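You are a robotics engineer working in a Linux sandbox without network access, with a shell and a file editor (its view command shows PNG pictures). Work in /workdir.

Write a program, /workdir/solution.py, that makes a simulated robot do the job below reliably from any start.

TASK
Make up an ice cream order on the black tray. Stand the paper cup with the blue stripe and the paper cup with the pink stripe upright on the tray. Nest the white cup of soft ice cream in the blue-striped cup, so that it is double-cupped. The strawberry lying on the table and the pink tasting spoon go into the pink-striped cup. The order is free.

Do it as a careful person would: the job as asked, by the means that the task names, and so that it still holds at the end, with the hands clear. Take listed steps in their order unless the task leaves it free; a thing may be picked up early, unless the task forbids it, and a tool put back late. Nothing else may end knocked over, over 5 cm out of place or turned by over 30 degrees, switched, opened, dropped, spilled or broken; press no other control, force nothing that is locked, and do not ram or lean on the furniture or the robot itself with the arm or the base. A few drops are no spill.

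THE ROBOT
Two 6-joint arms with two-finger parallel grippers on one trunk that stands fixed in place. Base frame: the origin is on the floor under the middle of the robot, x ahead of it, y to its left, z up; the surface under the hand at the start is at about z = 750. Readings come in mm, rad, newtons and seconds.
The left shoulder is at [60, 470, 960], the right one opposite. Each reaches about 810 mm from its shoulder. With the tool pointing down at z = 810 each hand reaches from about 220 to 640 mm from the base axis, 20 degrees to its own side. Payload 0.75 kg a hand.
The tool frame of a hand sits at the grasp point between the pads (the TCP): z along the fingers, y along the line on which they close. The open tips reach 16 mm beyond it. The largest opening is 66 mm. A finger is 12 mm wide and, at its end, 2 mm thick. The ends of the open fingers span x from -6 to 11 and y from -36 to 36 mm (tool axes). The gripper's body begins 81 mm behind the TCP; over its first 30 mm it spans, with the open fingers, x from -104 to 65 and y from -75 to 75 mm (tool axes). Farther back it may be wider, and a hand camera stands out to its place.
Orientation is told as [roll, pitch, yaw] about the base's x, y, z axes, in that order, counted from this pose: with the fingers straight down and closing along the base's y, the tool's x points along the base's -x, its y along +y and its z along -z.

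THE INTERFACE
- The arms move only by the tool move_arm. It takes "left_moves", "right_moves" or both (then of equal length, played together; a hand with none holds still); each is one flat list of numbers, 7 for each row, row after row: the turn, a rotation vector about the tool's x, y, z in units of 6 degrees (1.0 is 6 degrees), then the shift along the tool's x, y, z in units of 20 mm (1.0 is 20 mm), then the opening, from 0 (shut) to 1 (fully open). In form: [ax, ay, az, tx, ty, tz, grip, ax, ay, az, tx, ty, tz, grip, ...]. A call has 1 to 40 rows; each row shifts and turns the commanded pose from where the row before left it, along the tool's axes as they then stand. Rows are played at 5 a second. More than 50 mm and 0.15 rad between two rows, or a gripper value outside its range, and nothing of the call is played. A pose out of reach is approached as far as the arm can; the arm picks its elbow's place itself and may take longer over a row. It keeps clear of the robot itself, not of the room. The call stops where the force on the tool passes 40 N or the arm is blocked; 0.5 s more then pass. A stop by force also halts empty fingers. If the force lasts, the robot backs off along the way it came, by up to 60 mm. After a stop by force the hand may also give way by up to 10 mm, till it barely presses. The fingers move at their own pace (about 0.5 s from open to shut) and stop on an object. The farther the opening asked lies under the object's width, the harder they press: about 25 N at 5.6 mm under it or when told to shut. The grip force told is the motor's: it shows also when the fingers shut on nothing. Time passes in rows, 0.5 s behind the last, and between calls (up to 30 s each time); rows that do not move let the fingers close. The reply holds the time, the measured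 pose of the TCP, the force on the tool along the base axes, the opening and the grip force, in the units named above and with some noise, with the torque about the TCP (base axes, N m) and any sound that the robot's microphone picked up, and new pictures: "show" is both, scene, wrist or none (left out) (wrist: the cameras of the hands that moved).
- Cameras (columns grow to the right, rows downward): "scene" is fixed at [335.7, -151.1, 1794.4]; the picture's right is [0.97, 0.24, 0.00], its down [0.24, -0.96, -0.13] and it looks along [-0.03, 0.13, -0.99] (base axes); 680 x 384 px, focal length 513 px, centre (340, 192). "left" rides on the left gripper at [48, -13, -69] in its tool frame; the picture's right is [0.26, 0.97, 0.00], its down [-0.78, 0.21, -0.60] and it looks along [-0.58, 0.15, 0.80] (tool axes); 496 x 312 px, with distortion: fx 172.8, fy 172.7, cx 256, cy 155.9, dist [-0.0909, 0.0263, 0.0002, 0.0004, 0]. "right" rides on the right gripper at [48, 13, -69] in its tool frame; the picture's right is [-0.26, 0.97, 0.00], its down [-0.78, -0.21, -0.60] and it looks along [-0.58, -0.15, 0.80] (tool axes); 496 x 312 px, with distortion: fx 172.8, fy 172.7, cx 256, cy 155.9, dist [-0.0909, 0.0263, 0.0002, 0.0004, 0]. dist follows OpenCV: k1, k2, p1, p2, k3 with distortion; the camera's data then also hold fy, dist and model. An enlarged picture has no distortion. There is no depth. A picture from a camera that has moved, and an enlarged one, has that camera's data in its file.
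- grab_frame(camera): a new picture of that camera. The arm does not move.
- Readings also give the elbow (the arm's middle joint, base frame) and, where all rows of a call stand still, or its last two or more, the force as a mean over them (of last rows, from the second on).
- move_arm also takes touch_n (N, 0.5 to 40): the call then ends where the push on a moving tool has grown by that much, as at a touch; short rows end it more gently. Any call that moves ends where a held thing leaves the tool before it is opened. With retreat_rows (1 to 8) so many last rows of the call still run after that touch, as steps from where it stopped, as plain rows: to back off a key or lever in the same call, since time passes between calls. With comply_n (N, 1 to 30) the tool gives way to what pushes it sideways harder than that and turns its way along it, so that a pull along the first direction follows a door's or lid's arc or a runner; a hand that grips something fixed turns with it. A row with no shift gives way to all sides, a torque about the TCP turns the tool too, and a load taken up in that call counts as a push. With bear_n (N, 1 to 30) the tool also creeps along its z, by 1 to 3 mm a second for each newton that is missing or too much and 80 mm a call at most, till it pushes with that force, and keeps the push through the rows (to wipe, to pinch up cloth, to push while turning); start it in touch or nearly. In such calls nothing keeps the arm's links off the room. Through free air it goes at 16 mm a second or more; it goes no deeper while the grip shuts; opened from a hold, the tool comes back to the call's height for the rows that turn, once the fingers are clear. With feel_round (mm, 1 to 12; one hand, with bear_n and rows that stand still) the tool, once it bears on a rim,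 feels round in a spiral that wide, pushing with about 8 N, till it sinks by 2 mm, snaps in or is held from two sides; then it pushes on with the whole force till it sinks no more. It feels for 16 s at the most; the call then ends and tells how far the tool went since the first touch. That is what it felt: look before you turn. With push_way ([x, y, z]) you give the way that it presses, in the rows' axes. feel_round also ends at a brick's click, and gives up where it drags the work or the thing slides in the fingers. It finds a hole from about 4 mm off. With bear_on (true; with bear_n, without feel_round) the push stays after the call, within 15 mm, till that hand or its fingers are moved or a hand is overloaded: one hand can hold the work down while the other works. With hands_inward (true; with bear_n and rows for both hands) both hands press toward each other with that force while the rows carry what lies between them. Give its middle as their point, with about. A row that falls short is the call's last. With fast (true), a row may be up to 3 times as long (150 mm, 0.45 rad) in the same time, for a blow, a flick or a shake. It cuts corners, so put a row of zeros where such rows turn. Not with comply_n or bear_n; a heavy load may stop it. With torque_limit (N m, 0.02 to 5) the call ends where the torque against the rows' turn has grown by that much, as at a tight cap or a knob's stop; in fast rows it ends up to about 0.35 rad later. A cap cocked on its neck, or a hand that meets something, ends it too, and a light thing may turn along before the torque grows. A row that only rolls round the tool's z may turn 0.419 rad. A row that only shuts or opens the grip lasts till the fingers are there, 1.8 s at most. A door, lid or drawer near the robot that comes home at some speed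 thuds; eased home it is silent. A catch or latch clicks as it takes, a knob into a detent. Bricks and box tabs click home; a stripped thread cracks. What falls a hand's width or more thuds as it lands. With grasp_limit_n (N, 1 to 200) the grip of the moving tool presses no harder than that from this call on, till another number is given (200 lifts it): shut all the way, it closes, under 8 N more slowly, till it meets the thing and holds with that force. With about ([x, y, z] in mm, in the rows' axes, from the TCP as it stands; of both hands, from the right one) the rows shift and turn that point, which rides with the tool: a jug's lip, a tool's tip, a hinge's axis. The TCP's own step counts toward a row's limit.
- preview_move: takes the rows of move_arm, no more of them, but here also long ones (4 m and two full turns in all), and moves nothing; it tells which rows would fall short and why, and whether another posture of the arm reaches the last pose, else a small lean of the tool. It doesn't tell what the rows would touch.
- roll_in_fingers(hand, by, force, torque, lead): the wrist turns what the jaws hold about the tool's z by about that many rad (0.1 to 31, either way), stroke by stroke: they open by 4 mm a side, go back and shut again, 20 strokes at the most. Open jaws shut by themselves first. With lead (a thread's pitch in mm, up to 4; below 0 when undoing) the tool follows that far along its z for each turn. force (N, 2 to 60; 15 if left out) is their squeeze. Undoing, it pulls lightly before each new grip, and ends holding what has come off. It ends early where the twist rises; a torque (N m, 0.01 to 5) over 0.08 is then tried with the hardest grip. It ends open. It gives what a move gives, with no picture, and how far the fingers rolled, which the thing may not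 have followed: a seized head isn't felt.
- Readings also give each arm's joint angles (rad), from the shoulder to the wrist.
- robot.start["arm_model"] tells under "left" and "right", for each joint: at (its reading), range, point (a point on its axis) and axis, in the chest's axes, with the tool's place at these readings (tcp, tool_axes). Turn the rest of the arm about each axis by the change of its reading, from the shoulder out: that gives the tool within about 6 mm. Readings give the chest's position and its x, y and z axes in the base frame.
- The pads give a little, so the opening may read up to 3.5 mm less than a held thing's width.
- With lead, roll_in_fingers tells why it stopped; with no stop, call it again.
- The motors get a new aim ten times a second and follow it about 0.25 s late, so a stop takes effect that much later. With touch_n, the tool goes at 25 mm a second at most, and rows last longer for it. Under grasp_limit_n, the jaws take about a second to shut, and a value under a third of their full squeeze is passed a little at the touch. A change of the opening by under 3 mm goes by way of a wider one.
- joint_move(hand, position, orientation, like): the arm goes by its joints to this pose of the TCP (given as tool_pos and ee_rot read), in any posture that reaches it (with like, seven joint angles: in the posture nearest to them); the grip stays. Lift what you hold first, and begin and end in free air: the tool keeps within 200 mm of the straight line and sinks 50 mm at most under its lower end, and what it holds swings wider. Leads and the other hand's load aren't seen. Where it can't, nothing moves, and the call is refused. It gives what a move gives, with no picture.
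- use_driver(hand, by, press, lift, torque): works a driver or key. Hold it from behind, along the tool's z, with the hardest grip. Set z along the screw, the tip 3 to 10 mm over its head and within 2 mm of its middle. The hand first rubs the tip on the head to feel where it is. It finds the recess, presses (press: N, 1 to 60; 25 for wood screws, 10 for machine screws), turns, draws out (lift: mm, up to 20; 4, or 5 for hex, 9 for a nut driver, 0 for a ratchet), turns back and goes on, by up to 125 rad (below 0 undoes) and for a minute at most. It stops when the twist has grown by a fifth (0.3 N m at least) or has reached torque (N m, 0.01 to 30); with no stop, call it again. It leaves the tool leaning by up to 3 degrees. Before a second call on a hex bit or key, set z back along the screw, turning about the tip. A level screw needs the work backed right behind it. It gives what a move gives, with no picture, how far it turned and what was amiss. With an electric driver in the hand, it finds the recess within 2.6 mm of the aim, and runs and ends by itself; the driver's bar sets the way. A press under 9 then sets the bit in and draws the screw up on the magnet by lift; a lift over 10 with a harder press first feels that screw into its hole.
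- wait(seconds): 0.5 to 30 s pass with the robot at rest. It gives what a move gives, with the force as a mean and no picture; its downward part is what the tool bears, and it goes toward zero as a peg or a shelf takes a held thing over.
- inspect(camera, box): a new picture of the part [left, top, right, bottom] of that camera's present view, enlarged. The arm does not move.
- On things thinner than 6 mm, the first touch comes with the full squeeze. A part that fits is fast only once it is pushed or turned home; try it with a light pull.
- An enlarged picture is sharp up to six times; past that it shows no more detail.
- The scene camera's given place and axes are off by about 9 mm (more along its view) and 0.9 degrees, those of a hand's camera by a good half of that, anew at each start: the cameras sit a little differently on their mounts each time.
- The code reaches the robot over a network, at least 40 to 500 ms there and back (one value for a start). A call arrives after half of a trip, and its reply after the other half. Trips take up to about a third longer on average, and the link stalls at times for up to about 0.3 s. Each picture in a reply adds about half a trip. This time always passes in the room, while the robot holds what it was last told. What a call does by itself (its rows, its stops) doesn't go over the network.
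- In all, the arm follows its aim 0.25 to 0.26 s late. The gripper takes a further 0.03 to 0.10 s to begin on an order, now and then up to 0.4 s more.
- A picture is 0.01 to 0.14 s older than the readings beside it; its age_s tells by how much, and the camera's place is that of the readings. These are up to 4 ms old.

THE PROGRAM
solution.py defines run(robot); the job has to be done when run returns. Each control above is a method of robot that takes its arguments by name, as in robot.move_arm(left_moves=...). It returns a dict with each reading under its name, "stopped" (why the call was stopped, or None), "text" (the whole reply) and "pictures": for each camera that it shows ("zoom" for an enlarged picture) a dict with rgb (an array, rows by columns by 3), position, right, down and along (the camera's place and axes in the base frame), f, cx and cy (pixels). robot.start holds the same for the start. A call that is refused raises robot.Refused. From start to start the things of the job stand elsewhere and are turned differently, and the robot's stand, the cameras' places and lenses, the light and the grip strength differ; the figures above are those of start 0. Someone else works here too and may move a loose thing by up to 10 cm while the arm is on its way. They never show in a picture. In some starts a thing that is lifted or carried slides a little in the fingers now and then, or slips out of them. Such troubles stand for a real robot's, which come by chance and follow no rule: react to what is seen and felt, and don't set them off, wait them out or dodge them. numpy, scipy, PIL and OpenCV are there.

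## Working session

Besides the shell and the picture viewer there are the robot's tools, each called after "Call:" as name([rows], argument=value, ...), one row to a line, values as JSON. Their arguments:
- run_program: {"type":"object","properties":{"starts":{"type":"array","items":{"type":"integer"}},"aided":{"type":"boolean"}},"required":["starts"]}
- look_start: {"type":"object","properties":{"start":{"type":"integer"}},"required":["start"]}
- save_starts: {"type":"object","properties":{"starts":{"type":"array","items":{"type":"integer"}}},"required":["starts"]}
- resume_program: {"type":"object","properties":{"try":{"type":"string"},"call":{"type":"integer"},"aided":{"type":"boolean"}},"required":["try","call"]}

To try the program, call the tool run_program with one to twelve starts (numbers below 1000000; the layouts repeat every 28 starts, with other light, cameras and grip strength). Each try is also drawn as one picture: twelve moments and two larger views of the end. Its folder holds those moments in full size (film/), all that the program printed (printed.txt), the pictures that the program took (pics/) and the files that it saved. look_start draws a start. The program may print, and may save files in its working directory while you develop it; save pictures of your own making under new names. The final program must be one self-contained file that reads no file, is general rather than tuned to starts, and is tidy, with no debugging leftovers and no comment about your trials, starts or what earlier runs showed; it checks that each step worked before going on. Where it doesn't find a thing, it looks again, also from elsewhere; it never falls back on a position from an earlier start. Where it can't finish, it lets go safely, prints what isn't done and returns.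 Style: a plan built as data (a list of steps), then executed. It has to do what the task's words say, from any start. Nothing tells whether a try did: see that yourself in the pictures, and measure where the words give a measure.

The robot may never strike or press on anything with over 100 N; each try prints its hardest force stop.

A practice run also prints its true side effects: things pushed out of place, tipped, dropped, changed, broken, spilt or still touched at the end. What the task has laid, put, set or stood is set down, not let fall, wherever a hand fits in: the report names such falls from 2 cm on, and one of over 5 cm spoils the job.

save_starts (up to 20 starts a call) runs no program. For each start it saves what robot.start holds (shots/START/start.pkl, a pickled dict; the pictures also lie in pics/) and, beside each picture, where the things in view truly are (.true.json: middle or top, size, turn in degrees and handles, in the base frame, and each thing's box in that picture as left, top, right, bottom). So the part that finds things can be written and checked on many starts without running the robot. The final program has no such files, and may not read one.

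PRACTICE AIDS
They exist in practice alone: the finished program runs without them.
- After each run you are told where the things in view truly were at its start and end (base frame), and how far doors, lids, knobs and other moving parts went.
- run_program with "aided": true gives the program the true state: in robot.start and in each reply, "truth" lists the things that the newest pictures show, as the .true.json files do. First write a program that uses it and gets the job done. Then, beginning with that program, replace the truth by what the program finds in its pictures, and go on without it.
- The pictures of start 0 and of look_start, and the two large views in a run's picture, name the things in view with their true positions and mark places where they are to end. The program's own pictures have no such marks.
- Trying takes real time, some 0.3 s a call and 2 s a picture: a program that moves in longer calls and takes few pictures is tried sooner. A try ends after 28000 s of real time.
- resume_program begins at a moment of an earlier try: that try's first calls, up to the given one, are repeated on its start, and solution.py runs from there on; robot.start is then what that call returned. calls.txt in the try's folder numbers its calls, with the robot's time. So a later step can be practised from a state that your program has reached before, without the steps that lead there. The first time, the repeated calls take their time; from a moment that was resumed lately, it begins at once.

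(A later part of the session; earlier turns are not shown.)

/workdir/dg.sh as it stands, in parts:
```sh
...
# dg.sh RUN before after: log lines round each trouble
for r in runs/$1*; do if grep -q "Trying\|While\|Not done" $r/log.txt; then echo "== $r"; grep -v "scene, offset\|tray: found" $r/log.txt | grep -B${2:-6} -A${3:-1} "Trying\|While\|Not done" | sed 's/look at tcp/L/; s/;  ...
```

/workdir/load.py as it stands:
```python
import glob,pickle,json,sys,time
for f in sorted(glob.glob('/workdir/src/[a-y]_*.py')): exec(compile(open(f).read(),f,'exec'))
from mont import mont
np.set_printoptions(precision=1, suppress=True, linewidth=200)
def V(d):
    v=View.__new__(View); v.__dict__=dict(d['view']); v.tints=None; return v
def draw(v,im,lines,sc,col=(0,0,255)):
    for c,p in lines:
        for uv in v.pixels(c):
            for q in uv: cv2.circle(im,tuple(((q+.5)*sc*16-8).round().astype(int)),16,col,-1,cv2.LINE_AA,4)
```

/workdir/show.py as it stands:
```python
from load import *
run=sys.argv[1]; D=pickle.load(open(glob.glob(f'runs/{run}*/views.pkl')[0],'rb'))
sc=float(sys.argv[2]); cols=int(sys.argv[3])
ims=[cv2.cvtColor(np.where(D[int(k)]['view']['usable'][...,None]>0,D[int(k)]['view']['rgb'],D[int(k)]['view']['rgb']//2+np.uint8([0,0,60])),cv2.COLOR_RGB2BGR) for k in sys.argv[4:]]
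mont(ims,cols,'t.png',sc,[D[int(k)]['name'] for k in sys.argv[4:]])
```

```bash
cd /workdir && cat src/e_arm.py; cat dev.py
```

```text
FULLY_OPEN, LEAST_CHANGE = 66.0, 3.0


class Trouble(Exception):
    """A step did not go as planned."""


class ForceStop(Trouble):
    """The robot ended a move for the force that it read."""


class Arm:
    """One arm. Poses given to it and told by it are true ones: the joints' hidden offsets and the shift
    and lean of its foot are learnt from the hand camera, and the friction from how far each joint trails its
    command. `width` is the opening that the jaws are told, and `free_width` the one that lets go of what they are at."""

    def __init__(self, robot, side):
        self.robot, self.side = robot, side
        self.read(robot.start)
        self.command, self.width, self.free_width = None, FULLY_OPEN, FULLY_OPEN
        self.offsets, self.shift, self.lean, self.sightings = np.zeros(6), np.zeros(3), np.eye(3), []
        self.extra_lead, self.push = np.zeros((2, 6)), np.zeros(6)
        self.held = self.grip = None
        self.camera = View(robot.start["pictures"][side])
        tcp, axes = self.read_pose
        self.nominal_mount = self.mount = (self.camera.place - tcp) @ axes, axes.T @ self.camera.axes
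        self.open_fingers = self.camera.rgb.mean(2)

    def read(self, reply):
        axes = Rotation.from_euler("xyz", reply[self.side + "_ee_rot"]).as_matrix() @ POINTING_DOWN
        self.read_pose = np.array(reply[self.side + "_tool_pos"], float), axes
        self.read_q = inverse(self.side, *self.read_pose)
        self.opening, self.squeeze = float(reply[self.side + "_opening"]), float(reply[self.side + "_gripper_force"])
        self.reply = reply

    @property
    def q(self):
        return self.read_q + self.offsets

    @property
    def pose(self):
        tcp, axes = forward(self.side, self.q, self.lean)
        return tcp + self.shift, axes

    def joints(self, tcp, axes):
        return inverse(self.side, tcp - self.shift, axes, self.lean)

    def load(self):
        """The points of what the hand holds, in the tool frame."""
        return (self.held.body - self.grip.tcp) @ self.grip.axes if self.held else np.zeros((0, 3))

    def bodies(self):
        """Convex bodies that enclose the hand, what it holds and the arm's links."""
        tcp, axes = self.pose
        joints = [tcp - HAND * axes[:, 2], self.reply[self.side + "_elbow"], SHOULDER[self.side]]
        ball = box_points((-42, -42, -42), (42, 42, 42))
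        hand = [*HAND_PARTS, np.vstack([*finger_points(self.opening), self.load()])]
        return [tcp + part @ axes.T for part in hand] + [np.vstack([a + ball, b + ball]) for a, b in zip(joints, joints[1:])]

    def lead(self, q):
        """How far each joint's command has to lead it, to lower (first row) or raise (second row) its angle."""
        forearm = np.sin(q[1] + q[2])
        weight = 25 * np.sin(q[1] + UPPER_ARM_BEND) + 20 * forearm
        return self.extra_lead + np.array([[-2.5, -12 - weight, -8 - 12 * forearm, -3, -5, -3],
                                           [2.5, 4 - 0.2 * weight, 12 - 9 * forearm, 3, 5, 3]]) / 1000

    def jump(self, tcp, axes):
        """Goes to a pose by the joints, which also makes the commanded pose known."""
        q = self.joints(tcp, axes)
        push = self.lead(q).mean(0)
        command = forward(self.side, q - self.offsets + push)
        angles = Rotation.from_matrix(command[1] @ POINTING_DOWN).as_euler("xyz")
        for _ in range(3):
            try:
                self.read(self.robot.joint_move(hand=self.side, position=command[0].tolist(), orientation=angles.tolist(),
                                                like=np.insert(q, 2, 0).tolist()))
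            except self.robot.Refused as refusal:
                raise Trouble(f"the {self.side} arm refused a move: {refusal}")
            self.command, self.push = self.read_pose if self.reply["stopped"] else command, push
            if "left the tool" not in (self.reply["stopped"] or ""):
                break

    def play(self, commands, resumes=5, **options):
        """Sends the arm through commanded poses, in as many rows and calls as that takes. Where a thing is
        reported as lost but has only slid in the fingers, the move goes on."""
        rows, ends, (start, start_axes) = [], [], self.command
        for tcp, axes in commands:
            spin = Rotation.from_matrix(start_axes.T @ axes).as_rotvec()
            count = int(max(np.linalg.norm(tcp - start) / 48, np.linalg.norm(spin) / 0.145)) + 1
            for k in range(count):
                shift = (tcp - start) @ start_axes @ turn(spin * k / count) / count
                rows.append([*np.degrees(spin / count) / 6, *shift / 20, self.width / FULLY_OPEN])
            start, start_axes, ends = tcp, axes, ends + [len(rows)]
        self.command = start, start_axes
        for k in range(0, len(rows), 40):
            self.read(self.robot.move_arm(**{self.side + "_moves": np.ravel(rows[k:k + 40]).round(6).tolist()}, **options))
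            why = self.reply["stopped"] or ("out of reach" in self.reply["text"] and "a pose was out of reach")
            if not why:
                continue
            reply = self.reply
            self.jump(*self.pose)
            if "left the tool" not in why:
                raise (ForceStop if "force" in why else Trouble)(f"the {self.side} arm stopped short: {why}")
            if self.held:
                if not (resumes and self.holds()):
                    raise Trouble(f"the {self.held.name} slipped from the {self.side} hand")
                row = k + int(re.search(r"\d+|$", why).group() or 1)
                return self.play(commands[np.searchsorted(ends, row):], resumes - 1, **options)
            return reply
        return self.reply

    def holds(self):
        """Whether the thing is still in the fingers; it also notes how it sits there now."""
        grip = self.held.grip_now(self)
        self.grip = grip or self.grip
        return grip is not None

    def at_rest(self):
        """The command under which no joint creeps."""
        self.push = self.lead(self.q).mean(0)
        return forward(self.side, self.read_q + self.push)

    def follow(self, path, learn=True):
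        """Plays a path of true joint angles, one row each, leading every joint by its friction."""
        commands, before, travel = [], self.q, np.zeros(6)
        for q in path:
            step, before, lead = q - before, q, self.lead(q)
            travel = np.where(step * travel < 0, step, travel + step)
            share = np.clip((np.abs(travel) - 0.001) / 0.004, 0, 1)
            self.push += share * (np.where(travel > 0, lead[1], lead[0]) - self.push)
            commands.append(forward(self.side, q - self.offsets + self.push))
        start = self.read_q
        self.play(commands)
        if learn and stretch(self.q) < 560 and self.q[4] > 0.4:
            for j in np.nonzero((np.abs(travel) > 0.015) & (np.abs(self.read_q - start) > 0.008))[0]:
                self.extra_lead[int(travel[j] > 0), j] += 0.3 * np.clip(path[-1, j] - self.q[j], -0.008, 0.008)

    def line(self, tcp, axes, step, learn=True):
        """Moves straight, by `step` mm a row. Near full stretch the joints' friction alone may read as a
        force that stops the arm; there it goes on after a stop."""
        for tries_left in (2, 1, 0):
            start, start_axes = self.pose
            spin = Rotation.from_matrix(axes @ start_axes.T).as_rotvec()
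            count = int(max(np.linalg.norm(tcp - start) / step, np.linalg.norm(spin) / 0.1)) + 1
            share = np.arange(1, count + 1)[:, None] / count
            path = self.joints(start + share * (tcp - start), turn(share * spin) @ start_axes)
            if np.isnan(path).any():
                raise Trouble(f"the {self.side} arm can't reach {np.round(tcp)}")
            try:
                return self.follow(path, learn)
            except ForceStop:
                if not (tries_left and stretch(self.q) > 520):
                    raise

    def settle(self, tcp, axes, tolerance, tries):
        """Nudges the joints until the TCP is on the spot."""
        goal = self.joints(tcp, axes)
        for _ in range(tries):
            if np.isnan(goal).any() or np.linalg.norm(tcp - self.pose[0]) < tolerance:
                break
            miss, lead = goal - self.q, 0.8 * self.lead(goal) + 0.2 * self.lead(goal).mean(0)
            held = inverse(self.side, *self.command) - self.read_q
            needed = np.where(miss > 0, np.maximum(held, lead[1]), np.minimum(held, lead[0]))
            self.push = np.clip(np.where(np.abs(miss) > 0.0015, needed, held), lead[0] - 0.02, lead[1] + 0.02)
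            if np.isnan(self.push).any():
                self.push = lead.mean(0)
            self.play([forward(self.side, goal - self.offsets + self.push)])

    def fingers(self, width, rows, **options):
        """Sets the jaws while the arm stands still."""
        self.play([self.at_rest()])
        self.width = width
        self.play([self.command] * rows, **options)

    def open_to(self, width):
        """The jaws ignore an order too near their present opening, so they may have to shut a little first.
        Where they are wedged inside a cup, they ease off again."""
        for _ in range(4):
            if abs(self.opening - width) < 1 and abs(self.width - width) < 1 and self.squeeze < 1.5:
                return
            if width + LEAST_CHANGE > FULLY_OPEN and abs(self.opening - width) < LEAST_CHANGE + 0.6:
                self.fingers(self.opening - 4, 3, grasp_limit_n=200)
            self.fingers(width, 5)
        if self.opening < width - 1:
            self.fingers(max(self.opening - LEAST_CHANGE - 0.5, 0), 3)
        if self.squeeze > 1.5:
            raise Trouble(f"the {self.side} hand doesn't open")

    def pinch_up(self, widths, force):
        """Shuts the fingers by stages while their tips bear lightly on the table, and lifts them off it."""
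        rest = self.at_rest()
        for self.width in widths:
            self.play([rest] * 5, bear_n=3, grasp_limit_n=force)
        self.play([(rest[0] + rise * UP, rest[1]) for rise in (10, 20, 30, 40)])
        self.jump(*self.pose)

    def open_view(self, with_load=False):
        """The pixels of the hand camera that show the room, and with it what the fingers hold if so asked."""
        hidden = np.zeros_like(self.camera.usable)
        for body in [*finger_points(self.opening), *[self.load()] * (not with_load)]:
            hidden |= self.camera.silhouette((body - self.mount[0]) @ self.mount[1])
        return 1 - cv2.dilate(hidden, np.ones((7, 7), np.uint8))

    def view_of(self, picture, with_load=False):
        view, (tcp, axes) = View(picture), self.pose
        view.usable, view.place, view.axes = self.open_view(with_load), tcp + axes @ self.mount[0], axes @ self.mount[1]
        return view

    def snapshot(self):
        """A picture of what the hand holds."""
        return self.view_of(self.robot.grab_frame(camera=self.side)["pictures"][self.side], with_load=True)

    def look(self, stripe_offset):
        """A picture from the hand camera with its true pose; it also improves the joints' offsets."""
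        picture = self.play([self.at_rest()], show="wrist")["pictures"][self.side]
        if self.opening > FULLY_OPEN - 1 and len(self.sightings) < 2:
            self.open_fingers = np.maximum(self.open_fingers, picture["rgb"].mean(2))
            self.mount = fit_mount(View(picture), self.open_fingers, *self.nominal_mount, FULLY_OPEN)
        view = self.view_of(picture)
        doubt = (0.02, 3) if len(self.sightings) > 1 else (0.05, 7)
        seen = level_by_stripes(view, view.place[:2], 400, *doubt)
        if seen is not None and stripe_offset is not None:
            self.sightings.append((self.read_q, view.place + [stripe_slip(stripe_offset - seen), 0, 0], view.axes))
            self.calibrate()
        return self.view_of(picture)

    def calibrate(self):
        """Fits offsets, shift and lean to the hand camera's poses; the stripes tell all of a pose but its y."""
        q, places, cameras = (np.array(column) for column in zip(*self.sightings))
        axes = cameras @ self.mount[1].T
        tcps = places - axes @ self.mount[0]

        def misfit(x):
            tcp, model = forward(self.side, q + x[:6], turn([*x[8:], 0]))
            off = np.column_stack([(tcp - tcps)[:, ::2] + x[6:8], Rotation.from_matrix(
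                model @ np.swapaxes(axes, 1, 2)).as_rotvec() / 0.004])
            return np.concatenate([1.5 * off.ravel(), x / [0.008, 0.008, 0.008, 0.05, 0.05, 0.05, 5, 2, 0.007, 0.007]])

        start = np.concatenate([self.offsets, self.shift[::2], Rotation.from_matrix(self.lean).as_rotvec()[:2]])
        x = least_squares(misfit, start, loss="soft_l1", f_scale=1.5, x_scale="jac").x
        self.offsets, self.shift[::2], self.lean = x[:6], x[6:8], turn([*x[8:], 0])


# ---- development logging ----
import pickle, time, traceback
np.set_printoptions(precision=1, suppress=True, linewidth=220)
import builtins
LOGFILE = open("log.txt", "w")
def print(*a, **k):
    builtins.print(*a, file=LOGFILE, flush=True)
    if a and str(a[0]).startswith(("Trying", "Not done", "While", "wall")): builtins.print(*a)
D = dict(views=[], last=None, n=0, truth=[], log=[])
NAMES = {'blue cup': 'blue striped paper cup', 'pink cup': 'pink striped paper cup', 'white cup': 'small white ice cream cup', 'strawberry': 'strawberry', 'tray': 'serving tray', 'spoon': 'tasting spoon'}
def truth_of(name, near=None):
    c = [t for t in D['truth'] if t['name'] == NAMES.get(name) or name == 'cup' and 'cup' in t['name']]
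    if name == 'spoon' and near is None: near = np.array([300, 0, 750])
    if near is not None: c.sort(key=lambda t: np.linalg.norm(np.array(t['centre'][:2]) - near[:2]))
    return c[0] if c else None
class Logged:
    def __init__(s, r): s._r = r; s.start = r.start; s.Refused = r.Refused
    def __getattr__(s, n):
        f = getattr(s._r, n)
        def g(**k):
            rep = f(**k); D['n'] += 1; D['last'] = rep
            if rep.get('pictures'): D['truth'] = rep.get('truth', [])
            if rep.get('stopped'): print('   !! call', D['n'], n, rep['stopped'][:200])
            for line in rep['text'].split('\n'):
                if 'sound' in line or 'heard' in line or 'thud' in line: print('   !! call', D['n'], line[:200])
            D['log'].append((n, k, {a: b for a, b in rep.items() if a not in ('pictures', 'arm_model')}))
            return rep
        return g
def keep(v, name, **k):
    v.number = len(D['views']); D['views'].append(dict(view={a: b for a, b in v.__dict__.items() if a != 'tints'}, truth=D['truth'], name=f"{len(D['views'])} c{D['n']} {name}", **k))
def patch(cls, name):
    old = getattr(cls, name)
    def deco(f):
        setattr(cls, name, lambda *a, **k: f(old, *a, **k))
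    return deco
@patch(Arm, 'look')
def _(old, arm, off):
    n = len(arm.sightings); before = arm.pose[0]; v = old(arm, off)
    keep(v, arm.side, pose=arm.pose, opening=arm.opening, mount=arm.mount, held=arm.held and arm.held.name, grip=arm.held and tuple(arm.grip))
    msg = f"  [{v.number} c{D['n']}] {arm.side} look at tcp {arm.pose[0]} " + (f"corr {arm.pose[0]-before}" if len(arm.sightings) > n else 'NOT LEVELLED')
    if arm.held:
        t = truth_of(arm.held.name, arm.pose[0]); att = arm.pose[1] @ arm.grip.axes.T
        mid = arm.pose[0] - att @ arm.grip.tcp + att[:, 2] * {'white cup': 54, 'spoon': 0, 'strawberry': 0}.get(arm.held.name, 35.5)
        if t: msg += f" | held {arm.held.name} model-true {mid - t['centre']} tilt {t['tilt']} op {arm.opening} sq {arm.squeeze}"
    print(msg); return v
@patch(Arm, 'holds')
def _(old, arm):
    before = arm.grip; D['snap'] = D['held'] = None; r = old(arm)
    if D['snap'] is None and arm.held.name != 'x': arm.snapshot()
    t = truth_of(arm.held.name, arm.pose[0]); att = arm.pose[1] @ arm.grip.axes.T
    mid = arm.pose[0] - att @ arm.grip.tcp + att[:, 2] * {'white cup': 54, 'spoon': 0, 'strawberry': 0}.get(arm.held.name, 35.5)
    print(f"  [{D['snap'].number} c{D['n']}] holds {arm.held.name}: {r} {D['held']} refit {arm.grip.tcp - before.tcp} turn {np.degrees(angle_between(arm.grip.axes, before.axes)):.0f} op {arm.opening} sq {arm.squeeze} tcp {arm.pose[0]}" + (f" model-true {mid - t['centre']} tilt {t['tilt']} vs {np.degrees(np.arccos(att[2, 2])):.0f}" if t else ''))
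    return r
@patch(Arm, 'snapshot')
def _(old, arm):
    v = D['snap'] = old(arm); keep(v, arm.side + ' snap', pose=arm.pose, opening=arm.opening, mount=arm.mount, held=arm.held and arm.held.name, grip=arm.held and tuple(arm.grip)); return v
@patch(Arm, 'pinch_up')
def _(old, arm, *a):
    n = len(D['log']); p = arm.pose[0] - arm.read_pose[0]; print('    pinch from', arm.pose[0]); old(arm, *a)
    for _, k, r in D['log'][n:]: print('       ', r[arm.side + '_tool_pos'] + p, 'F', r[arm.side + '_contact_force'], 'op', r[arm.side + '_opening'], r[arm.side + '_gripper_force'], 't', r['clock'])
@patch(Worker, 'scene')
def _(old, w):
    v = old(w); keep(v, 'scene'); print(f"  [{v.number} c{D['n']}] scene, offset", w.stripe_offset); return v
@patch(Worker, 'enlarged')
def _(old, w, point):
    v = old(w, point); keep(v, 'zoom'); return v
def logged_sight(old, thing, view, world, middle, reach):
    D['score'] = None; before = thing.place; ok = old(thing, view, world, middle, reach)
    t = truth_of(thing.name, thing.place); msg = f"      {thing.name}: " + ('found' if ok else 'NOT FOUND') + f" {D['score']}"
    if ok: msg += f" {thing.place} in {thing.holder and thing.holder.name} {getattr(thing, 'colour', '') if thing.name == 'cup' else ''}" + ('' if before is None else f" moved {np.linalg.norm(thing.place - before):.1f}")
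    if ok and t and not isinstance(thing.holder, Cup) or ok and t and isinstance(thing, Cup):
        msg += f" err {(thing.place - t['centre'])[:2]}"
        if not isinstance(thing, Cup): msg += f" yaw err {(np.degrees(thing.yaw) - t['yaw'] + 90 * isinstance(thing, Tray) + 180) % 360 - 180:.0f}"
    if t and (not ok or t['tilt'] > 3 or isinstance(thing.holder, Cup)): msg += f" true {t['centre']} tilt {t['tilt']} z {t['foot_top_z']}"
    print(msg); return ok
for c in (Tray, Cup, IceCream, Loose): patch(c, 'sight')(logged_sight)
_find_cups, _find_shapes, _fit_tray, _area = find_cups, find_shapes, fit_tray, area_in_cup
def find_cups(*a):
    r = _find_cups(*a); D['score'] = [round(float(c[1]), 2) for c in r[:3]]; return r
def find_shapes(*a):
    r = _find_shapes(*a); D['score'] = [round(float(c[2]), 2) for c in r[:3]]; return r
def fit_tray(*a):
    r = _fit_tray(*a); D['score'] = round(float(r[1]), 2); return r
def area_in_cup(*a):
    r = _area(*a); D['score'] = (D['score'], int(r)); return r
@patch(Worker, 'carry_out')
def _(old, w, step):
    print(f"STEP {step.side} {step.thing} -> {step.target} {step.spot} (call {D['n']}, t {D['last'].get('clock')})"); return old(w, step)
@patch(Worker, 'survey')
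def _(old, w):
    print(f"SURVEY (call {D['n']})"); old(w); print('   missing', [t.name for t in w.world.missing()], 'left', jobs_left(w.world), 'others', [c.place[:2] for c in w.world.other_cups], 'shift', [a.shift for a in w.arms.values()], 'lean', [np.degrees(Rotation.from_matrix(a.lean).as_rotvec()[:2]) for a in w.arms.values()])
@patch(Arm, 'fingers')
def _(old, arm, width, rows=3, **k):
    r = old(arm, width, rows, **k); tilt = np.degrees(np.arccos(-arm.pose[1][2, 2]))
    print(f"    c{D['n']} fingers {width:.0f}: opening {arm.opening} squeeze {arm.squeeze} tcp {arm.pose[0]} tilt {tilt:.0f} stretch {stretch(arm.q):.0f}"); return r
@patch(Arm, 'settle')
def _(old, arm, tcp, axes, tol, tries):
    e = arm.pose[0] - tcp; old(arm, tcp, axes, tol, tries)
    if np.linalg.norm(arm.pose[0] - tcp) > 1.5 * tol or np.linalg.norm(e) > 7: print(f"    c{D['n']} settle({tol}) {e} -> {arm.pose[0] - tcp}")
_fhc = fit_held_cup
def fit_held_cup(view, foot, att, *a):
    f, at, s = r = _fhc(view, foot, att, *a); D['held'] = f"s{s:.2f} d{(f - foot) @ att} r{np.degrees(Rotation.from_matrix(att.T @ at).as_rotvec()[:2]).round()}"; return r
_fit_cup = fit_cup
def fit_cup(*a):
    r = _fit_cup(*a); D['fit'] = (r[0] - a[1], round(float(r[1]), 2)); return r
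@patch(Worker, 'in_place')
def _(old, w, arm, thing):
    D['fit'] = None; r = old(w, arm, thing); t = truth_of(thing.name, thing.place)
    print(f"      in place {thing.name}: {r} {D['fit']}", t and (thing.place - t['centre'])[:2]); return r
_run = run
def run(robot):
    t = time.time()
    for side in SIGN:
        if side not in robot.start.setdefault('pictures', {}): robot.start['pictures'].update(robot.grab_frame(camera=side)['pictures'])
    try: _run(Logged(robot))
    finally:
        pickle.dump(D['views'], open('views.pkl', 'wb')); pickle.dump(D['log'], open('log.pkl', 'wb')); print('wall', round(time.time() - t), 'calls', D['n'])
```

```bash
cd /workdir && grep -v "scene, offset\|tray: found" runs/025_start208/log.txt | sed 's/look at tcp/L/; s/; the commanded pose is now.*//; s/move_arm stopped in //; s/refit \[0. 0. 0.\] turn 0 //' | cut -c1-200 | head -150; ls runs/025_start208
```

```text
SURVEY (call 0)
      white cup: found [0.54, 0.19] [ 399.1 -312.7  750. ] in table  err [ 6.1 -1.7]
      spoon: found [0.42] [268.9 -48.1 753. ] in table  err [ 3.9 -3.1] yaw err 0
      strawberry: found [0.57] [536.7 101.1 765. ] in table  err [ 4.7 -7.9] yaw err -1
      strawberry: found [0.47] [538.  100.7 765. ] in table  moved 1.4 err [ 6.  -8.3] yaw err 2
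  [2 c6] left L [273.9 294.5 959.4] corr [ 3.3 -5.6 -0.6]
      cup: NOT FOUND [0.35] true [311.0, 147.0, 786.0] tilt 0 z [750.0, 821.0]
  [3 c8] left L [249.8 191.3 886.1] corr [0.1 1.  0.8]
      cup: found [0.74] [317.7 143.  750. ] in table pink moved 1.3 err [ 6.7 -4. ]
  [4 c11] right L [ 270.6 -289.1  965.8] corr [ 0.7 11.3  4.4]
      cup: found [0.74] [ 235.6 -147.8  750. ] in table blue moved 0.7 err [ 6.6 -1.8]
   missing [] left ['spoon', 'strawberry', 'pink cup', 'blue cup', 'white cup'] others [array([620.3, 535.8]), array([510.6, 536.1])] shift [array([ 4.2, -0.8,  0.1]), array([ 7.6, -9.3,  1.1])] lean 
STEP right spoon -> pink cup [-0. -1.  0.] (call 11, t 33.8)
    c13 fingers 26: opening 26.1 squeeze 0.0 tcp [ 270.7 -298.1  966.6] tilt 4 stretch 339
  [5 c15] right L [289.  -42.2 809.8] corr [ 3.2 -2.1  2.1]
      spoon: found [0.19] [270.9 -50.2 753. ] in table  moved 2.8 err [ 5.9 -5.2] yaw err 0
  [6 c17] right L [301.9 -34.1 807.7] corr [ 0.6  0.2 -0.5]
      in place spoon: True None [ 5.9 -5.2]
    pinch from [301.4 -35.3 769.4]
        [303.1 -33.2 769.8] F [-7.4, -12.1, 4.4] op 25.8 0.1 t 53.6
        [304.3 -30.4 769.7] F [-3.0, -4.3, 13.3] op 14.6 2.3 t 56.0
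        [306.1 -31.4 769.6] F [-3.7, -7.6, 11.6] op 8.4 17.5 t 58.0
        [302.  -38.2 782.7] F [-0.3, -1.9, -8.4] op 8.3 17.8 t 59.4
        [301.9 -37.7 783.1] F [2.3, 4.8, -2.0] op 8.3 17.5 t 60.2
  [7 c25] holds spoon: True None op 8.3 sq 17.8 tcp [300.4 -35.7 805.5] model-true [10.5 -3.1  3.6] tilt 0 vs 0
      pink cup: found [0.69] [318.2 143.4 750. ] in table  moved 0.6 err [ 7.2 -3.6]
      blue cup: NOT FOUND [0.22, 0.18] true [229.0, -146.0, 786.0] tilt 0 z [750.0, 821.0]
      white cup: found [0.55] [ 399.3 -312.8  750. ] in table  moved 0.2 err [ 6.3 -1.8]
      strawberry: found [0.57] [536.6 101.2 765. ] in table  moved 1.4 err [ 4.6 -7.8] yaw err -1
  [9 c28] right L [330.9  52.2 946.2] corr [ 0.9 -0.7 -0.5] | held spoon model-true [ 6.6 -2.8  7.8] tilt 33 op 8.3 sq 17.3
      pink cup: found [0.73] [317.1 143.8 750. ] in table  moved 1.2 err [ 6.1 -3.2]
  [10 c30] holds spoon: True None op 8.3 sq 17.3 tcp [317.1 169.  921.8] model-true [ 6.3 -6.4  9.3] tilt 66 vs 67
  [11 c31] right L [316.4 168.4 920.1] corr [-0.7 -0.6 -1.7] | held spoon model-true [ 5.6 -6.4  8.6] tilt 66 op 8.3 sq 18.0
      in place pink cup: False (array([-7., -7.,  0.]), 0.0) [ 6.1 -3.2]
  [12 c33] right L [196.7  94.3 926.1] corr [ 0.3 -0.4  0.3] | held spoon model-true [ 5.8 -2.4  7.8] tilt 33 op 8.3 sq 17.8
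      pink cup: found [0.62] [317.4 142.6 750. ] in table  moved 1.2 err [ 6.4 -4.4]
  [13 c35] holds spoon: True None op 8.3 sq 17.5 tcp [317.7 165.7 920.4] model-true [ 5.7 -5.7  8.8] tilt 66 vs 67
  [14 c36] right L [317.5 165.5 919.6] corr [-0.3 -0.2 -0.8] | held spoon model-true [ 5.6 -6.1  9.1] tilt 66 op 8.3 sq 17.6
      in place pink cup: False (array([-7., -7.,  0.]), 0.0) [ 6.4 -4.4]
    c42 fingers 21: opening 21.5 squeeze 0.0 tcp [318.3 168.  846.5] tilt 67 stretch 528
Trying again: the spoon didn't end up where it should.
SURVEY (call 44)
      white cup: found [0.54, 0.19] [ 399.1 -312.7  750. ] in table  err [ 6.1 -1.7]
      spoon: NOT FOUND [] true [311.0, 166.0, 803.0] tilt 68 z [752.0, 854.0]
      strawberry: found [0.57] [536.7 101.1 765. ] in table  err [ 4.7 -7.9] yaw err -1
      strawberry: found [0.48] [538.  100.6 765. ] in table  moved 1.4 err [ 6.  -8.4] yaw err 2
  [17 c49] left L [269.6 300.  959.4] corr [-0.7  0.7 -1.1]
      cup: NOT FOUND [0.3] true [311.0, 146.0, 786.0] tilt 0 z [750.0, 821.0]
  [18 c51] left L [194.2 294.  939.7] corr [ 0.  -0.2  0.1]
      cup: found [0.53] [318.3 141.8 750. ] in table pink moved 2.0 err [ 7.3 -4.2]
      spoon: found ([5.58], 606) [318.3 141.8 750. ] in pink cup  true [311.0, 166.0, 803.0] tilt 68 z [752.0, 854.0]
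  [20 c55] right L [ 268.2 -301.3  962.6] corr [-1.4 -0.3 -0.5]
      cup: found [0.69] [ 235.3 -147.8  750. ] in table None moved 0.4 err [ 6.3 -1.8]
  [21 c57] right L [ 288.4 -330.5  959.2] corr [0.  0.  0.3]
      cup: found [0.7] [ 235.7 -146.5  750. ] in table blue moved 1.4 err [ 6.7 -0.5]
   missing [] left ['strawberry', 'pink cup', 'blue cup', 'white cup'] others [array([620.3, 535.4]), array([510.6, 536.1])] shift [array([ 4. , -1.5,  0.3]), array([ 5.6, -4.6,  2.2])] lean [array([-
STEP left strawberry -> pink cup [ 0.  0. 26.] (call 57, t 141.4)
    c60 fingers 46: opening 45.9 squeeze 0.0 tcp [ 300.4  498.6 1051.9] tilt 0 stretch 376
  [22 c62] left L [521.3 118.1 827.1] corr [ 0.6  2.2 -1.1]
      strawberry: found [0.55] [537.4 100.  765. ] in table  moved 0.9 err [ 5.4 -9. ] yaw err 2
  [23 c65] left L [528.2 122.7 817.2] corr [0.5 0.7 0.9]
      in place strawberry: True None [ 5.4 -9. ]
    c69 settle(1.5) [ 0.5  1.1 -2. ] -> [ 2.4 -0.5  2.1]
    c71 fingers 0: opening 30.9 squeeze 4.2 tcp [538.1 103.  779.6] tilt 26 stretch 522
  [24 c73] holds strawberry: True None op 30.9 sq 4.6 tcp [535.4 105.  810.1] model-true [  5.5 -10.3   3.3] tilt 0 vs 0
      pink cup: found [0.75] [317.4 142.7 750. ] in table  moved 1.3 err [ 6.4 -3.3]
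      blue cup: found [0.75] [ 234.9 -147.7  750. ] in table  moved 1.5 err [ 5.9 -1.7]
      white cup: found [0.57] [ 399.4 -312.9  750. ] in table  moved 0.3 err [ 6.4 -1.9]
  [26 c76] left L [344.8 119.5 930.8] corr [0.2 0.8 0.3] | held strawberry model-true [ 4.8 -9.8  0.5] tilt 26 op 30.9 sq 4.3
      pink cup: found [0.83] [316.9 142.5 750. ] in table  moved 0.5 err [ 5.9 -3.5]
  [27 c78] holds strawberry: True None op 30.9 sq 4.3 tcp [316.3 136.5 877.3] model-true [ 5.4 -9.8 -0. ] tilt 26 vs 26
  [28 c79] left L [316.5 136.8 877.2] corr [ 0.1  0.3 -0.1] | held strawberry model-true [ 5.5 -9.5  0.9] tilt 26 op 30.9 sq 3.9
      in place pink cup: True (array([ 0.2,  0.6, -0.1]), 0.82) [ 6.1 -2.9]
    c82 fingers 36: opening 35.8 squeeze 0.1 tcp [318.1 135.7 827.6] tilt 0 stretch 424
  [29 c85] left L [324.1 115.7 891.1] corr [ 0.  -0.6  0.3]
      strawberry: found ([], 224) [317.1 143.1 750. ] in pink cup  moved 65.8 true [312.0, 138.0, 772.0] tilt 105 z [749.0, 794.0]
STEP left pink cup -> tray [-72.  26.   0.] (call 85, t 196.3)
    c87 fingers 24: opening 23.9 squeeze 0.0 tcp [324.1 115.3 891.9] tilt 1 stretch 457
  [30 c89] left L [332.   96.2 918. ] corr [ 0.4 -1.1  0.7]
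      pink cup: found [0.87] [316.4 142.  750. ] in table  moved 1.3 err [ 5.4 -3. ]
  [31 c91] left L [344.2 119.7 860. ] corr [ 0.  -0.8 -0.5]
      in place pink cup: True (array([-0.2,  0.2, -0.1]), 0.86) [ 5.1 -2.7]
    c94 fingers 0: opening 3.8 squeeze 13.5 tcp [343.7 120.7 817.2] tilt 28 stretch 511
  [32 c96] holds pink cup: True s0.57 d[0.6 0.2 2.4] r[0. 0.] op 3.8 sq 13.2 tcp [344.3 121.1 854.5] model-true [ 3.5 -3.2 -4.7] tilt 6 vs 0
      blue cup: found [0.74] [ 234.9 -148.   750. ] in table  moved 0.3 err [ 5.9 -2. ]
      white cup: found [0.54] [ 399.4 -312.3  750. ] in table  moved 0.6 err [ 6.4 -1.3]
  [34 c99] holds pink cup: True s0.68 d[ 0.9 -1.7  4.2] r[0. 0.] refit [-0.9  1.7 -4.2] turn 0 op 3.8 sq 13.9 tcp [370.  -38.9 852.5] model-true [ 6.1 -0.8 -0.3] tilt 6 vs 0
  [35 c101] holds pink cup: True s0.92 d[-0.5 -1.2  1.1] r[0. 0.] op 3.8 sq 13.8 tcp [369.7 -44.2 848.6] model-true [ 6.2 -0.7 -0.2] tilt 6 vs 0
      in place tray: True None [ 4.8 -1. ]
    c108 fingers 24: opening 23.8 squeeze 0.1 tcp [371.5 -45.3 823.6] tilt 28 stretch 516
  [37 c112] left L [376.9  12.4 911.7] corr [ 0.1  0.5 -0.1]
      pink cup: found [0.92] [405.4 -57.  754. ] in tray  moved 5.1 err [ 6.4 -1. ]
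STEP right blue cup -> tray [ 36. -26.   0.] (call 112, t 242.4)
    c115 fingers 24: opening 24.1 squeeze 0.2 tcp [ 301.4 -499.4 1053. ] tilt 0 stretch 376
  [38 c117] right L [ 273.4 -132.5  875.7] corr [-0.4  0.4 -0. ]
      blue cup: found [0.85] [ 234.4 -145.9  750. ] in table  moved 2.2 err [5.4 0.1]
  [39 c119] right L [ 268.1 -144.5  863.3] corr [ 0.  -0.2 -0.1]
      in place blue cup: True (array([ 0.2, -0.6,  0.5]), 0.84) [ 5.6 -0.5]
    c122 fingers 0: opening 3.5 squeeze 12.7 tcp [ 267.7 -145.5  818.2] tilt 16 stretch 368
  [40 c124] holds blue cup: True s0.70 d[ 4.3 -1.6  2.6] r[0. 0.] refit [-4.3  1.6 -2.6] turn 0 op 3.5 sq 13.4 tcp [ 269.8 -144.9  855. ] model-true [ 5.   0.7 -0.7] tilt 1 vs 0
      white cup: found [0.55] [ 399.3 -312.8  750. ] in table  moved 0.5 err [ 6.3 -1.8]
  [42 c127] holds blue cup: True s0.79 d[-0.8 -0.4  0.8] r[0. 0.] op 3.5 sq 13.5 tcp [ 517.2 -125.   853.1] model-true [8.  1.8 0.5] tilt 1 vs 0
      in place tray: True None [ 4.  -4.4]
    c135 fingers 24: opening 23.8 squeeze 0.0 tcp [ 518.5 -128.4  822.2] tilt 16 stretch 517
  [44 c138] right L [ 527.3 -123.5  881.7] corr [-0.3 -0.2 -1.2]
      blue cup: found [0.88] [513.9 -95.7 754. ] in tray  moved 2.3 err [6.9 0.3]
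STEP right white cup -> blue cup [ 0.  0. 26.] (call 138, t 295.5)
    c140 fingers 66: opening 65.8 squeeze 0.0 tcp [ 527.  -123.5  881.6] tilt 16 stretch 536
  [45 c142] right L [ 393.1 -264.9  902.1] corr [-0.9  0.4 -1. ]
      white cup: found [0.55] [ 398.9 -313.6  750. ] in table  moved 0.9 err [ 5.9 -2.6]
  [46 c144] right L [ 369.5 -265.4  808.6] corr [-1.1 -0.1 -0.6]
      in place white cup: True (array([ 0.9, -2.4,  2.4]), 0.78) [ 6.8 -5. ]
    c149 fingers 57: opening 62.7 squeeze 10.3 tcp [ 394.5 -308.9  809.9] tilt 55 stretch 397
  [47 c151] holds white cup: True s0.30 d[ 0.7 -0.1  2.6] r[0. 1.] refit [-1.9  0.5 -2.8] turn 1 op 62.7 sq 10.8 tcp [ 392.6 -308.6  842.2] model-true [ 7.5 -5.2  2.2] tilt 1 vs 2
  [49 c154] right L [ 462.  -217.7  854.4] corr [-1.  -0.9 -1.5] | held white cup model-true [ 8.2 -1.2  1.4] tilt 1 op 62.7 sq 10.5
      blue cup: found [0.6] [512.6 -97.2 754. ] in tray  moved 2.0 err [ 5.6 -1.2]
    c158 settle(3) [-1.4  0.3 -4.7] -> [-1.3 -1.4 -5.2]
  [50 c159] holds white cup: True s0.45 d[ 0.1  0.2 -0.1] r[ 0. -2.] op 62.7 sq 10.6 tcp [ 510.9 -109.5  894.8] model-true [5.3 3.4 2. ] tilt 1 vs 0
  [51 c160] right L [ 511.1 -110.5  894.7] corr [ 0.2 -1.  -0.1] | held white cup model-true [5.4 2.3 1.8] tilt 1 op 62.7 sq 11.3
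      in place blue cup: True (array([-0.9,  1.9,  1.9]), 0.7) [4.7 0.7]
    c164 fingers 59: opening 60.5 squeeze 9.8 tcp [ 509.7 -105.8  840.8] tilt 56 stretch 491
    c166 fingers 66: opening 66.0 squeeze 0.1 tcp [ 510.1 -105.2  841.9] tilt 56 stretch 491
  [52 c169] right L [ 524.5 -231.3  938.9] corr [0.7 0.9 1.2]
      white cup: NOT FOUND [] true [482.0, -190.0, 786.0] tilt 105 z [727.0, 845.0]
  [53 c171] right L [ 524.1 -208.9  927.3] corr [-0.1  0.5  0.2]
      white cup: NOT FOUND [] true [482.0, -190.0, 786.0] tilt 105 z [727.0, 845.0]
  [54 c173] right L [ 524.4 -293.7  968.1] corr [-0.3 -1.  -0.7]
      white cup: NOT FOUND [] true [482.0, -190.0, 786.0] tilt 105 z [727.0, 845.0]
Trying again: the white cup didn't end up where it should.
SURVEY (call 174)
      white cup: NOT FOUND [0.18] true [482.0, -190.0, 786.0] tilt 105 z [727.0, 845.0]
      spoon: NOT FOUND [] true [413.0, -52.0, 805.0] tilt 114 z [754.0, 855.0]
      strawberry: NOT FOUND [] true [399.0, -51.0, 776.0] tilt 105 z [753.0, 798.0]
  [56 c178] left L [269.6 302.5 960.6] corr [ 0.4  0.9 -1.2]
  [57 c181] right L [ 268.3 -299.6  961.5] corr [-0.6  0.4 -0.9]
  [58 c183] right L [ 247.8 -156.2  931.8] corr [-0.8 -0.1 -0.9]
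      cup: found [0.72] [404.6 -58.4 754. ] in tray pink moved 0.6 err [ 5.6 -2.4]
      spoon: found ([], 428) [404.6 -58.4 754. ] in pink cup  true [413.0, -52.0, 805.0] tilt 114 z [754.0, 855.0]
      strawberry: found ([], 456) [404.6 -58.4 754. ] in pink cup  true [399.0, -51.0, 776.0] tilt 105 z [753.0, 798.0]
  [60 c187] left L [468.6 261.8 968.6] corr [-0.6  0.5 -1.4]
      white cup: NOT FOUND [0.17] true [482.0, -190.0, 786.0] tilt 105 z [727.0, 845.0]
  [61 c189] left L [502.8 356.5 938.2] corr [ 0.5  0.4 -0.3]
      cup: found [0.63] [620.8 534.8 750. ] in table None moved 0.7 err [ 5.8 -5.2]
      cup: found [0.58] [510.7 536.  750. ] in table None moved 0.2 err [ 5.7 -4. ]
  [62 c191] left L [478.2 383.5 922.4] corr [ 0.4  0.8 -0.4]
      cup: found [0.77] [510.4 535.5 750. ] in table None moved 0.6 err [ 5.4 -4.5]
  [63 c194] right L [ 467.1 -260.   967.4] corr [-1.   0.7 -0.8]
      white cup: NOT FOUND [0.18] true [482.0, -190.0, 786.0] tilt 105 z [727.0, 845.0]
  [64 c197] left L [302.3 127.2 972.6] corr [ 0.3 -0.3  1. ]
      white cup: found [0.4, 0.29] [836.1 532.3 750. ] in table  err [354.1 722.3] true [482.0, -190.0, 786.0] tilt 105 z [727.0, 845.0]
calls.txt
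film
film.png
log.pkl
log.txt
pics
printed.txt
solution.py
views.pkl
```

```bash
cd /workdir && cat lg2.py; python3 lg2.py start208 158 170; python3 show.py 025_start208 1.5 3 49 50 51 52 53 54
```

```text
import pickle,sys,glob,numpy as np
L=pickle.load(open(sorted(glob.glob(f'runs/*{sys.argv[1]}/log.pkl'))[-1],'rb'))
for k in range(int(sys.argv[2]),int(sys.argv[3])+1):
    n,a,r=L[k-1]
    side='left' if 'left_moves' in a or a.get('hand')=='left' else 'right'
    if side+'_tool_pos' not in r: continue
    rows=np.reshape(a.get(side+'_moves',[]),(-1,7))
    print(k,n[:5],len(rows),'ord',rows[-1:,6].round(3)*66,a.get('grasp_limit_n',''),'t',r.get('clock'),r[side+'_tool_pos'],'op',r[side+'_opening'],'sq',r[side+'_gripper_force'],(r.get('stopped') or '')[:18])
158 move_ 1 ord [57.024]  t 346.7 [496.9, -104.6, 881.6] op 62.7 sq 10.6 
160 move_ 1 ord [57.024]  t 348.2 [497.2, -105.4, 881.9] op 62.7 sq 11.3 
161 move_ 1 ord [57.024]  t 349.7 [497.9, -101.7, 885.2] op 62.7 sq 10.9 
162 move_ 7 ord [57.024]  t 351.7 [495.5, -100.8, 830.0] op 62.7 sq 10.6 
163 move_ 1 ord [57.024]  t 352.6 [495.2, -101.5, 827.4] op 62.7 sq 10.8 
164 move_ 3 ord [58.674] 200 t 354.1 [494.7, -100.9, 828.6] op 60.5 sq 9.8 
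165 move_ 1 ord [58.674]  t 355.0 [494.6, -100.9, 828.6] op 60.4 sq 9.6 
166 move_ 5 ord [66.]  t 356.6 [495.1, -100.3, 829.7] op 66.0 sq 0.1 
167 move_ 5 ord [66.]  t 358.2 [496.0, -150.3, 834.9] op 65.9 sq 0.2 
168 move_ 9 ord [66.]  t 360.8 [510.7, -226.6, 925.8] op 65.9 sq 0.1 
169 move_ 1 ord [66.]  t 361.7 [510.9, -226.6, 926.2] op 65.9 sq 0.2 
170 move_ 5 ord [66.]  t 364.8 [510.3, -204.7, 914.2] op 65.9 sq 0.1 
```

View /workdir/t.png

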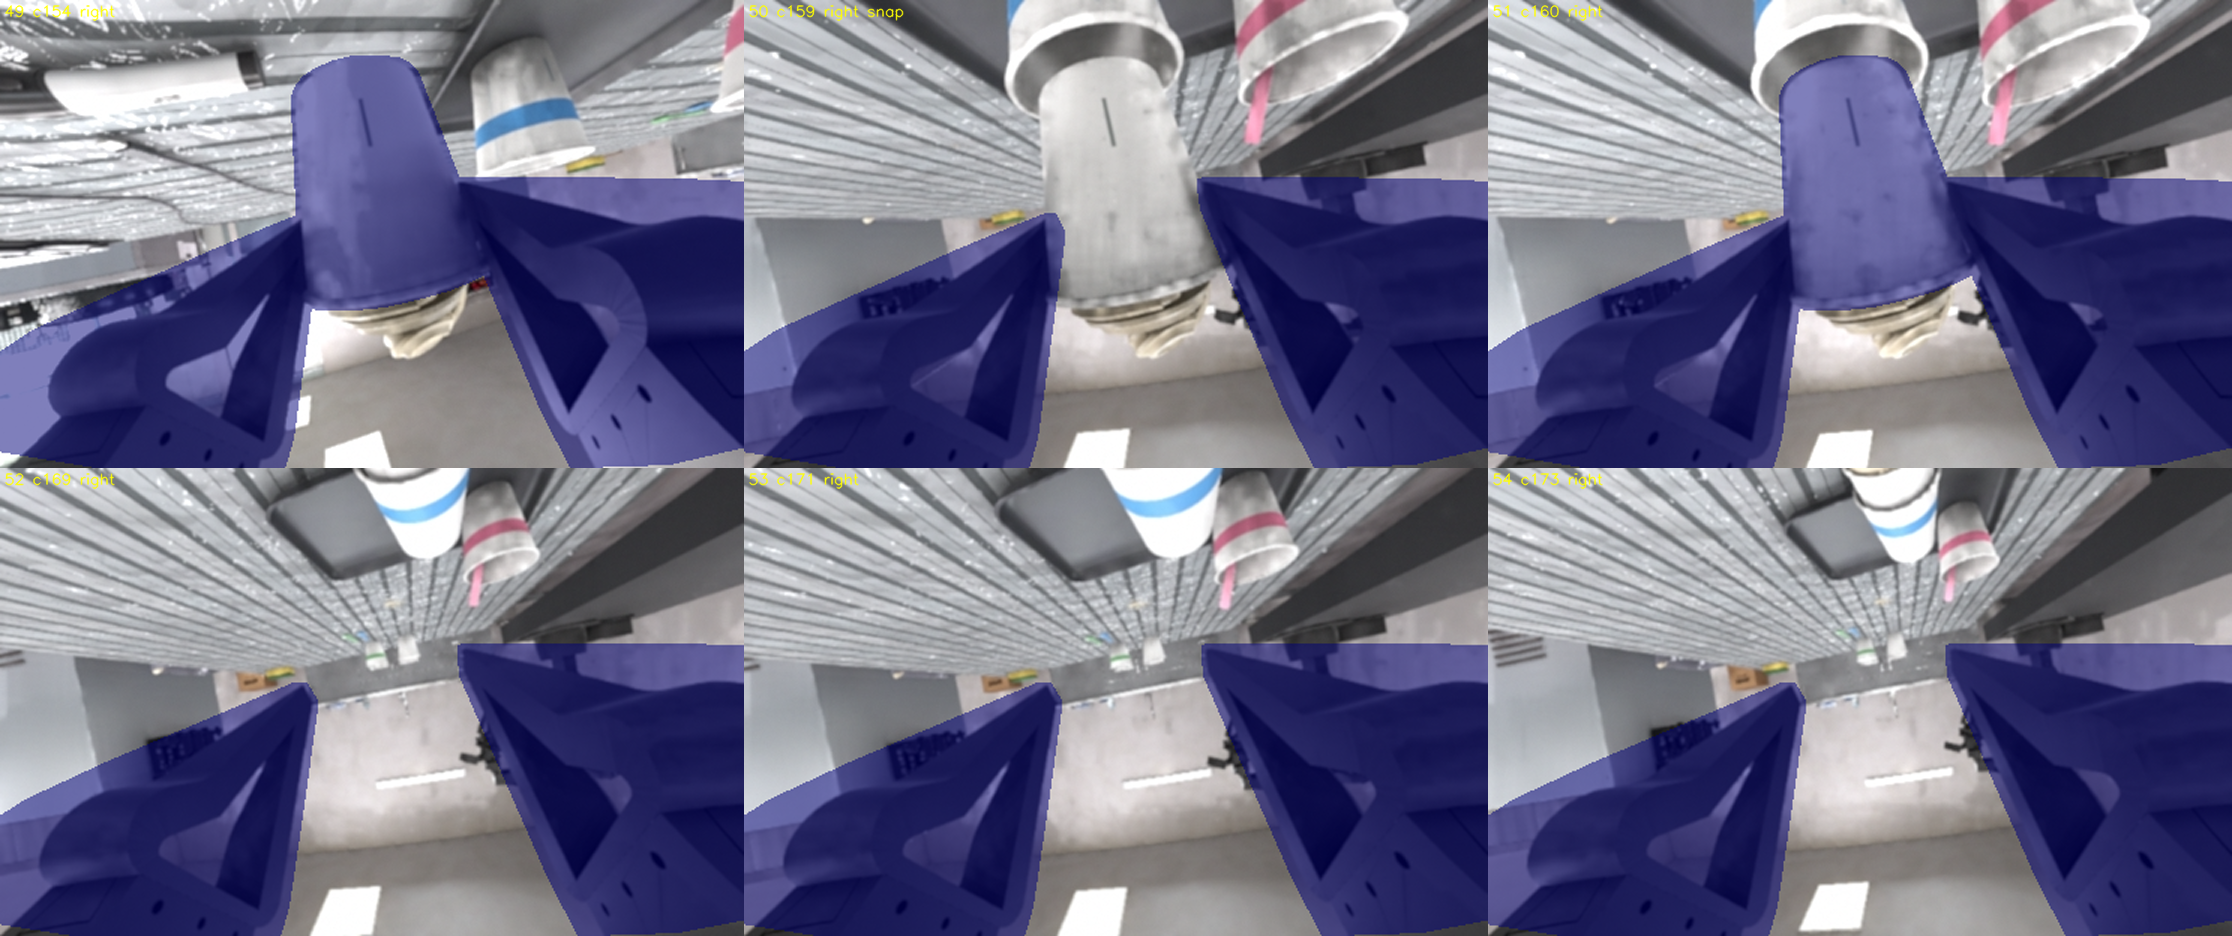

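```bash
cd /workdir && sed -n 1,125p src/g_things.py; tail -8 src/h_plan.py
```

```text
# A way to hold a thing, in the thing's own frame: the tool's axes, its TCP, and the way back out of the grip.
Grip = namedtuple("Grip", "axes tcp back cost")
# A tool pose, with the offsets from it at which the straight ways in and out begin and end.
Pose = namedtuple("Pose", "tcp axes way_in way_out cost")
# An obstacle: a rounded box that stands on the table.
Block = namedtuple("Block", "x y yaw half_x half_y radius top")

HEADINGS = np.radians(np.arange(0, 360, 10))
CLUTTER = TABLE + 12
LIFT, SIDE_GRIP_HEIGHT = 35.0, 49.0


def stacked(items):
    """One tuple of arrays from a list of like tuples."""
    return type(items[0])(*(np.array(column, float) for column in zip(*items)))


def chosen(batch, index):
    return type(batch)(*(column[index] for column in batch))


def grip_at(tips, axes, back, cost):
    return Grip(axes, tips - axes @ TIPS, np.array(back, float), cost)


def tips_of(grip):
    return grip.tcp + grip.axes @ TIPS


def poses_for(grip, places, attitudes, way_in=None, way_out=None, cost=0.0):
    """The tool's poses where a gripped thing has these places and attitudes. A way that isn't given is the
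    grip's own."""
    def turned(vector):
        return (attitudes @ vector[..., None])[..., 0]

    tcp = places + turned(grip.tcp)
    ways = (np.broadcast_to(turned(grip.back) if way is None else way, tcp.shape) for way in (way_in, way_out))
    return Pose(tcp, attitudes @ grip.axes, *ways, np.broadcast_to(cost, len(tcp)))


class Thing:
    """Something on the table. `place` is None while it isn't found; `holder` is the thing that it stands
    in or on; `leeway` is how far it may have been moved since it was seen. `slant` is the range of angles
    from the vertical, in degrees, from which it is seen well."""
    height, slant = 0.0, (0, 55)

    def __init__(self, name, place=None):
        self.name, self.place, self.yaw, self.holder, self.leeway = name, place, 0.0, None, 0.0

    def blocks(self):
        return []

    def marks(self):
        """Points that have to be in a picture for the thing to be seen well."""
        return self.place + self.body @ about_z(self.yaw).T

    def picks(self):
        """Every way to pick the thing up: the number of the grip, and the pose, of each."""
        return np.arange(len(self.grips.cost)), poses_for(self.grips, self.place, about_z(self.yaw), None, LIFT * UP, self.grips.cost)

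    def grasp(self, arm, grip):
        arm.fingers(self.shut_width, 6, grasp_limit_n=self.force)

    def grip_now(self, arm):
        """How the hand holds the thing now; None if it doesn't."""
        return arm.grip if self.held_width[0] < arm.opening < self.held_width[1] and arm.squeeze > 1.5 else None

    def placings(self, grip, target, spot):
        """Every way to set the thing down as it was picked up, at a spot in the target's frame."""
        place = target.place + about_z(target.yaw) @ spot + (self.height + 1.5) * UP
        attitudes = about_z(HEADINGS)
        above = CUP_HEIGHT - NESTING + 12 if isinstance(target, Cup) else LIFT - 4
        return poses_for(grip, place, attitudes, above * UP, attitudes @ grip.back + 6 * UP)

    def width_to_let_go(self, opening, target):
        return self.open_width

    def loosening(self, grip):
        """How the opened fingers have to shift before they can back out."""
        return np.zeros(3)


class Tray(Thing):
    def blocks(self):
        return [Block(*self.place[:2], self.yaw, *TRAY_SIZE, 0, CLUTTER)]

    def carries(self, point):
        return self.place is not None and (np.abs((point - self.place) @ about_z(self.yaw))[:2] < TRAY_SIZE - 10).all()

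    def sight(self, view, world, middle, reach):
        pose, score = fit_tray(view, guess_tray(view))
        if self.place is not None:
            nearby = fit_tray(view, np.append(self.place[:2], self.yaw))
            pose, score = nearby if nearby[1] > score - 0.08 else (pose, score)
        if score >= 0.5:
            self.place = np.append(pose[:2], TRAY_FLOOR)
            self.yaw += (pose[2] - self.yaw + np.pi / 2) % np.pi - np.pi / 2
        return score >= 0.5


def wall_grips():
    """Pinches of a cup's wall, with one finger inside and one outside, upright or leaning along the wall."""
    grips = []
    for degrees, depth, cost in ((0, 20, 0.0), (14, 19, 0.3), (27, 17, 1.2), (39, 14, 3.5)):
        for tilt in sorted({np.radians(degrees), -np.radians(degrees)}):
            height = CUP_HEIGHT - depth
            tips = np.array([0.65 * depth * np.tan(tilt), -FOOT_RADIUS - WALL_SLOPE * height, height])
            grips += [grip_at(tips, turn([WALL_SLOPE, 0, 0]) @ tool_axes(0, tilt, spin), 42 * UP, cost) for spin in (0, np.pi)]
    return stacked(grips)


class Cup(Thing):
    """An empty paper cup; its place is the middle of its foot."""
    slant, kind, least_score, least_held_score = (0, 80), "empty", 0.48, 0.42
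    open_width, shut_width, held_width, force = 24.0, 0.0, (1.0, 14), 12
    grips = wall_grips()
    body = np.vstack([circle(FOOT_RADIUS, 0.0, AROUND), circle(RIM_RADIUS, CUP_HEIGHT, AROUND)])

    def __init__(self, name, place=None, colour=None):
        super().__init__(name, place)
        self.colour, self.spoon_yaw = colour, None

    def blocks(self):
        x, y, z = self.place
        blocks = [Block(x, y, 0, 0, 0, RIM_RADIUS, z + CUP_HEIGHT)]
                    more, further, state = plan_job(state, arms, job, spots)
                    known[order[:k + 1]] = cost + more, steps + further, state
            plans.append((known[order][0] + 0.3 * rank, known[order][1]))
            if plans[-1][0] < 1.5 * len(jobs):
                return plans[-1][1]
        if min(cost for cost, _ in plans) < 4 * len(jobs):
            break
    return min(plans, key=lambda plan: plan[0])[1]
```

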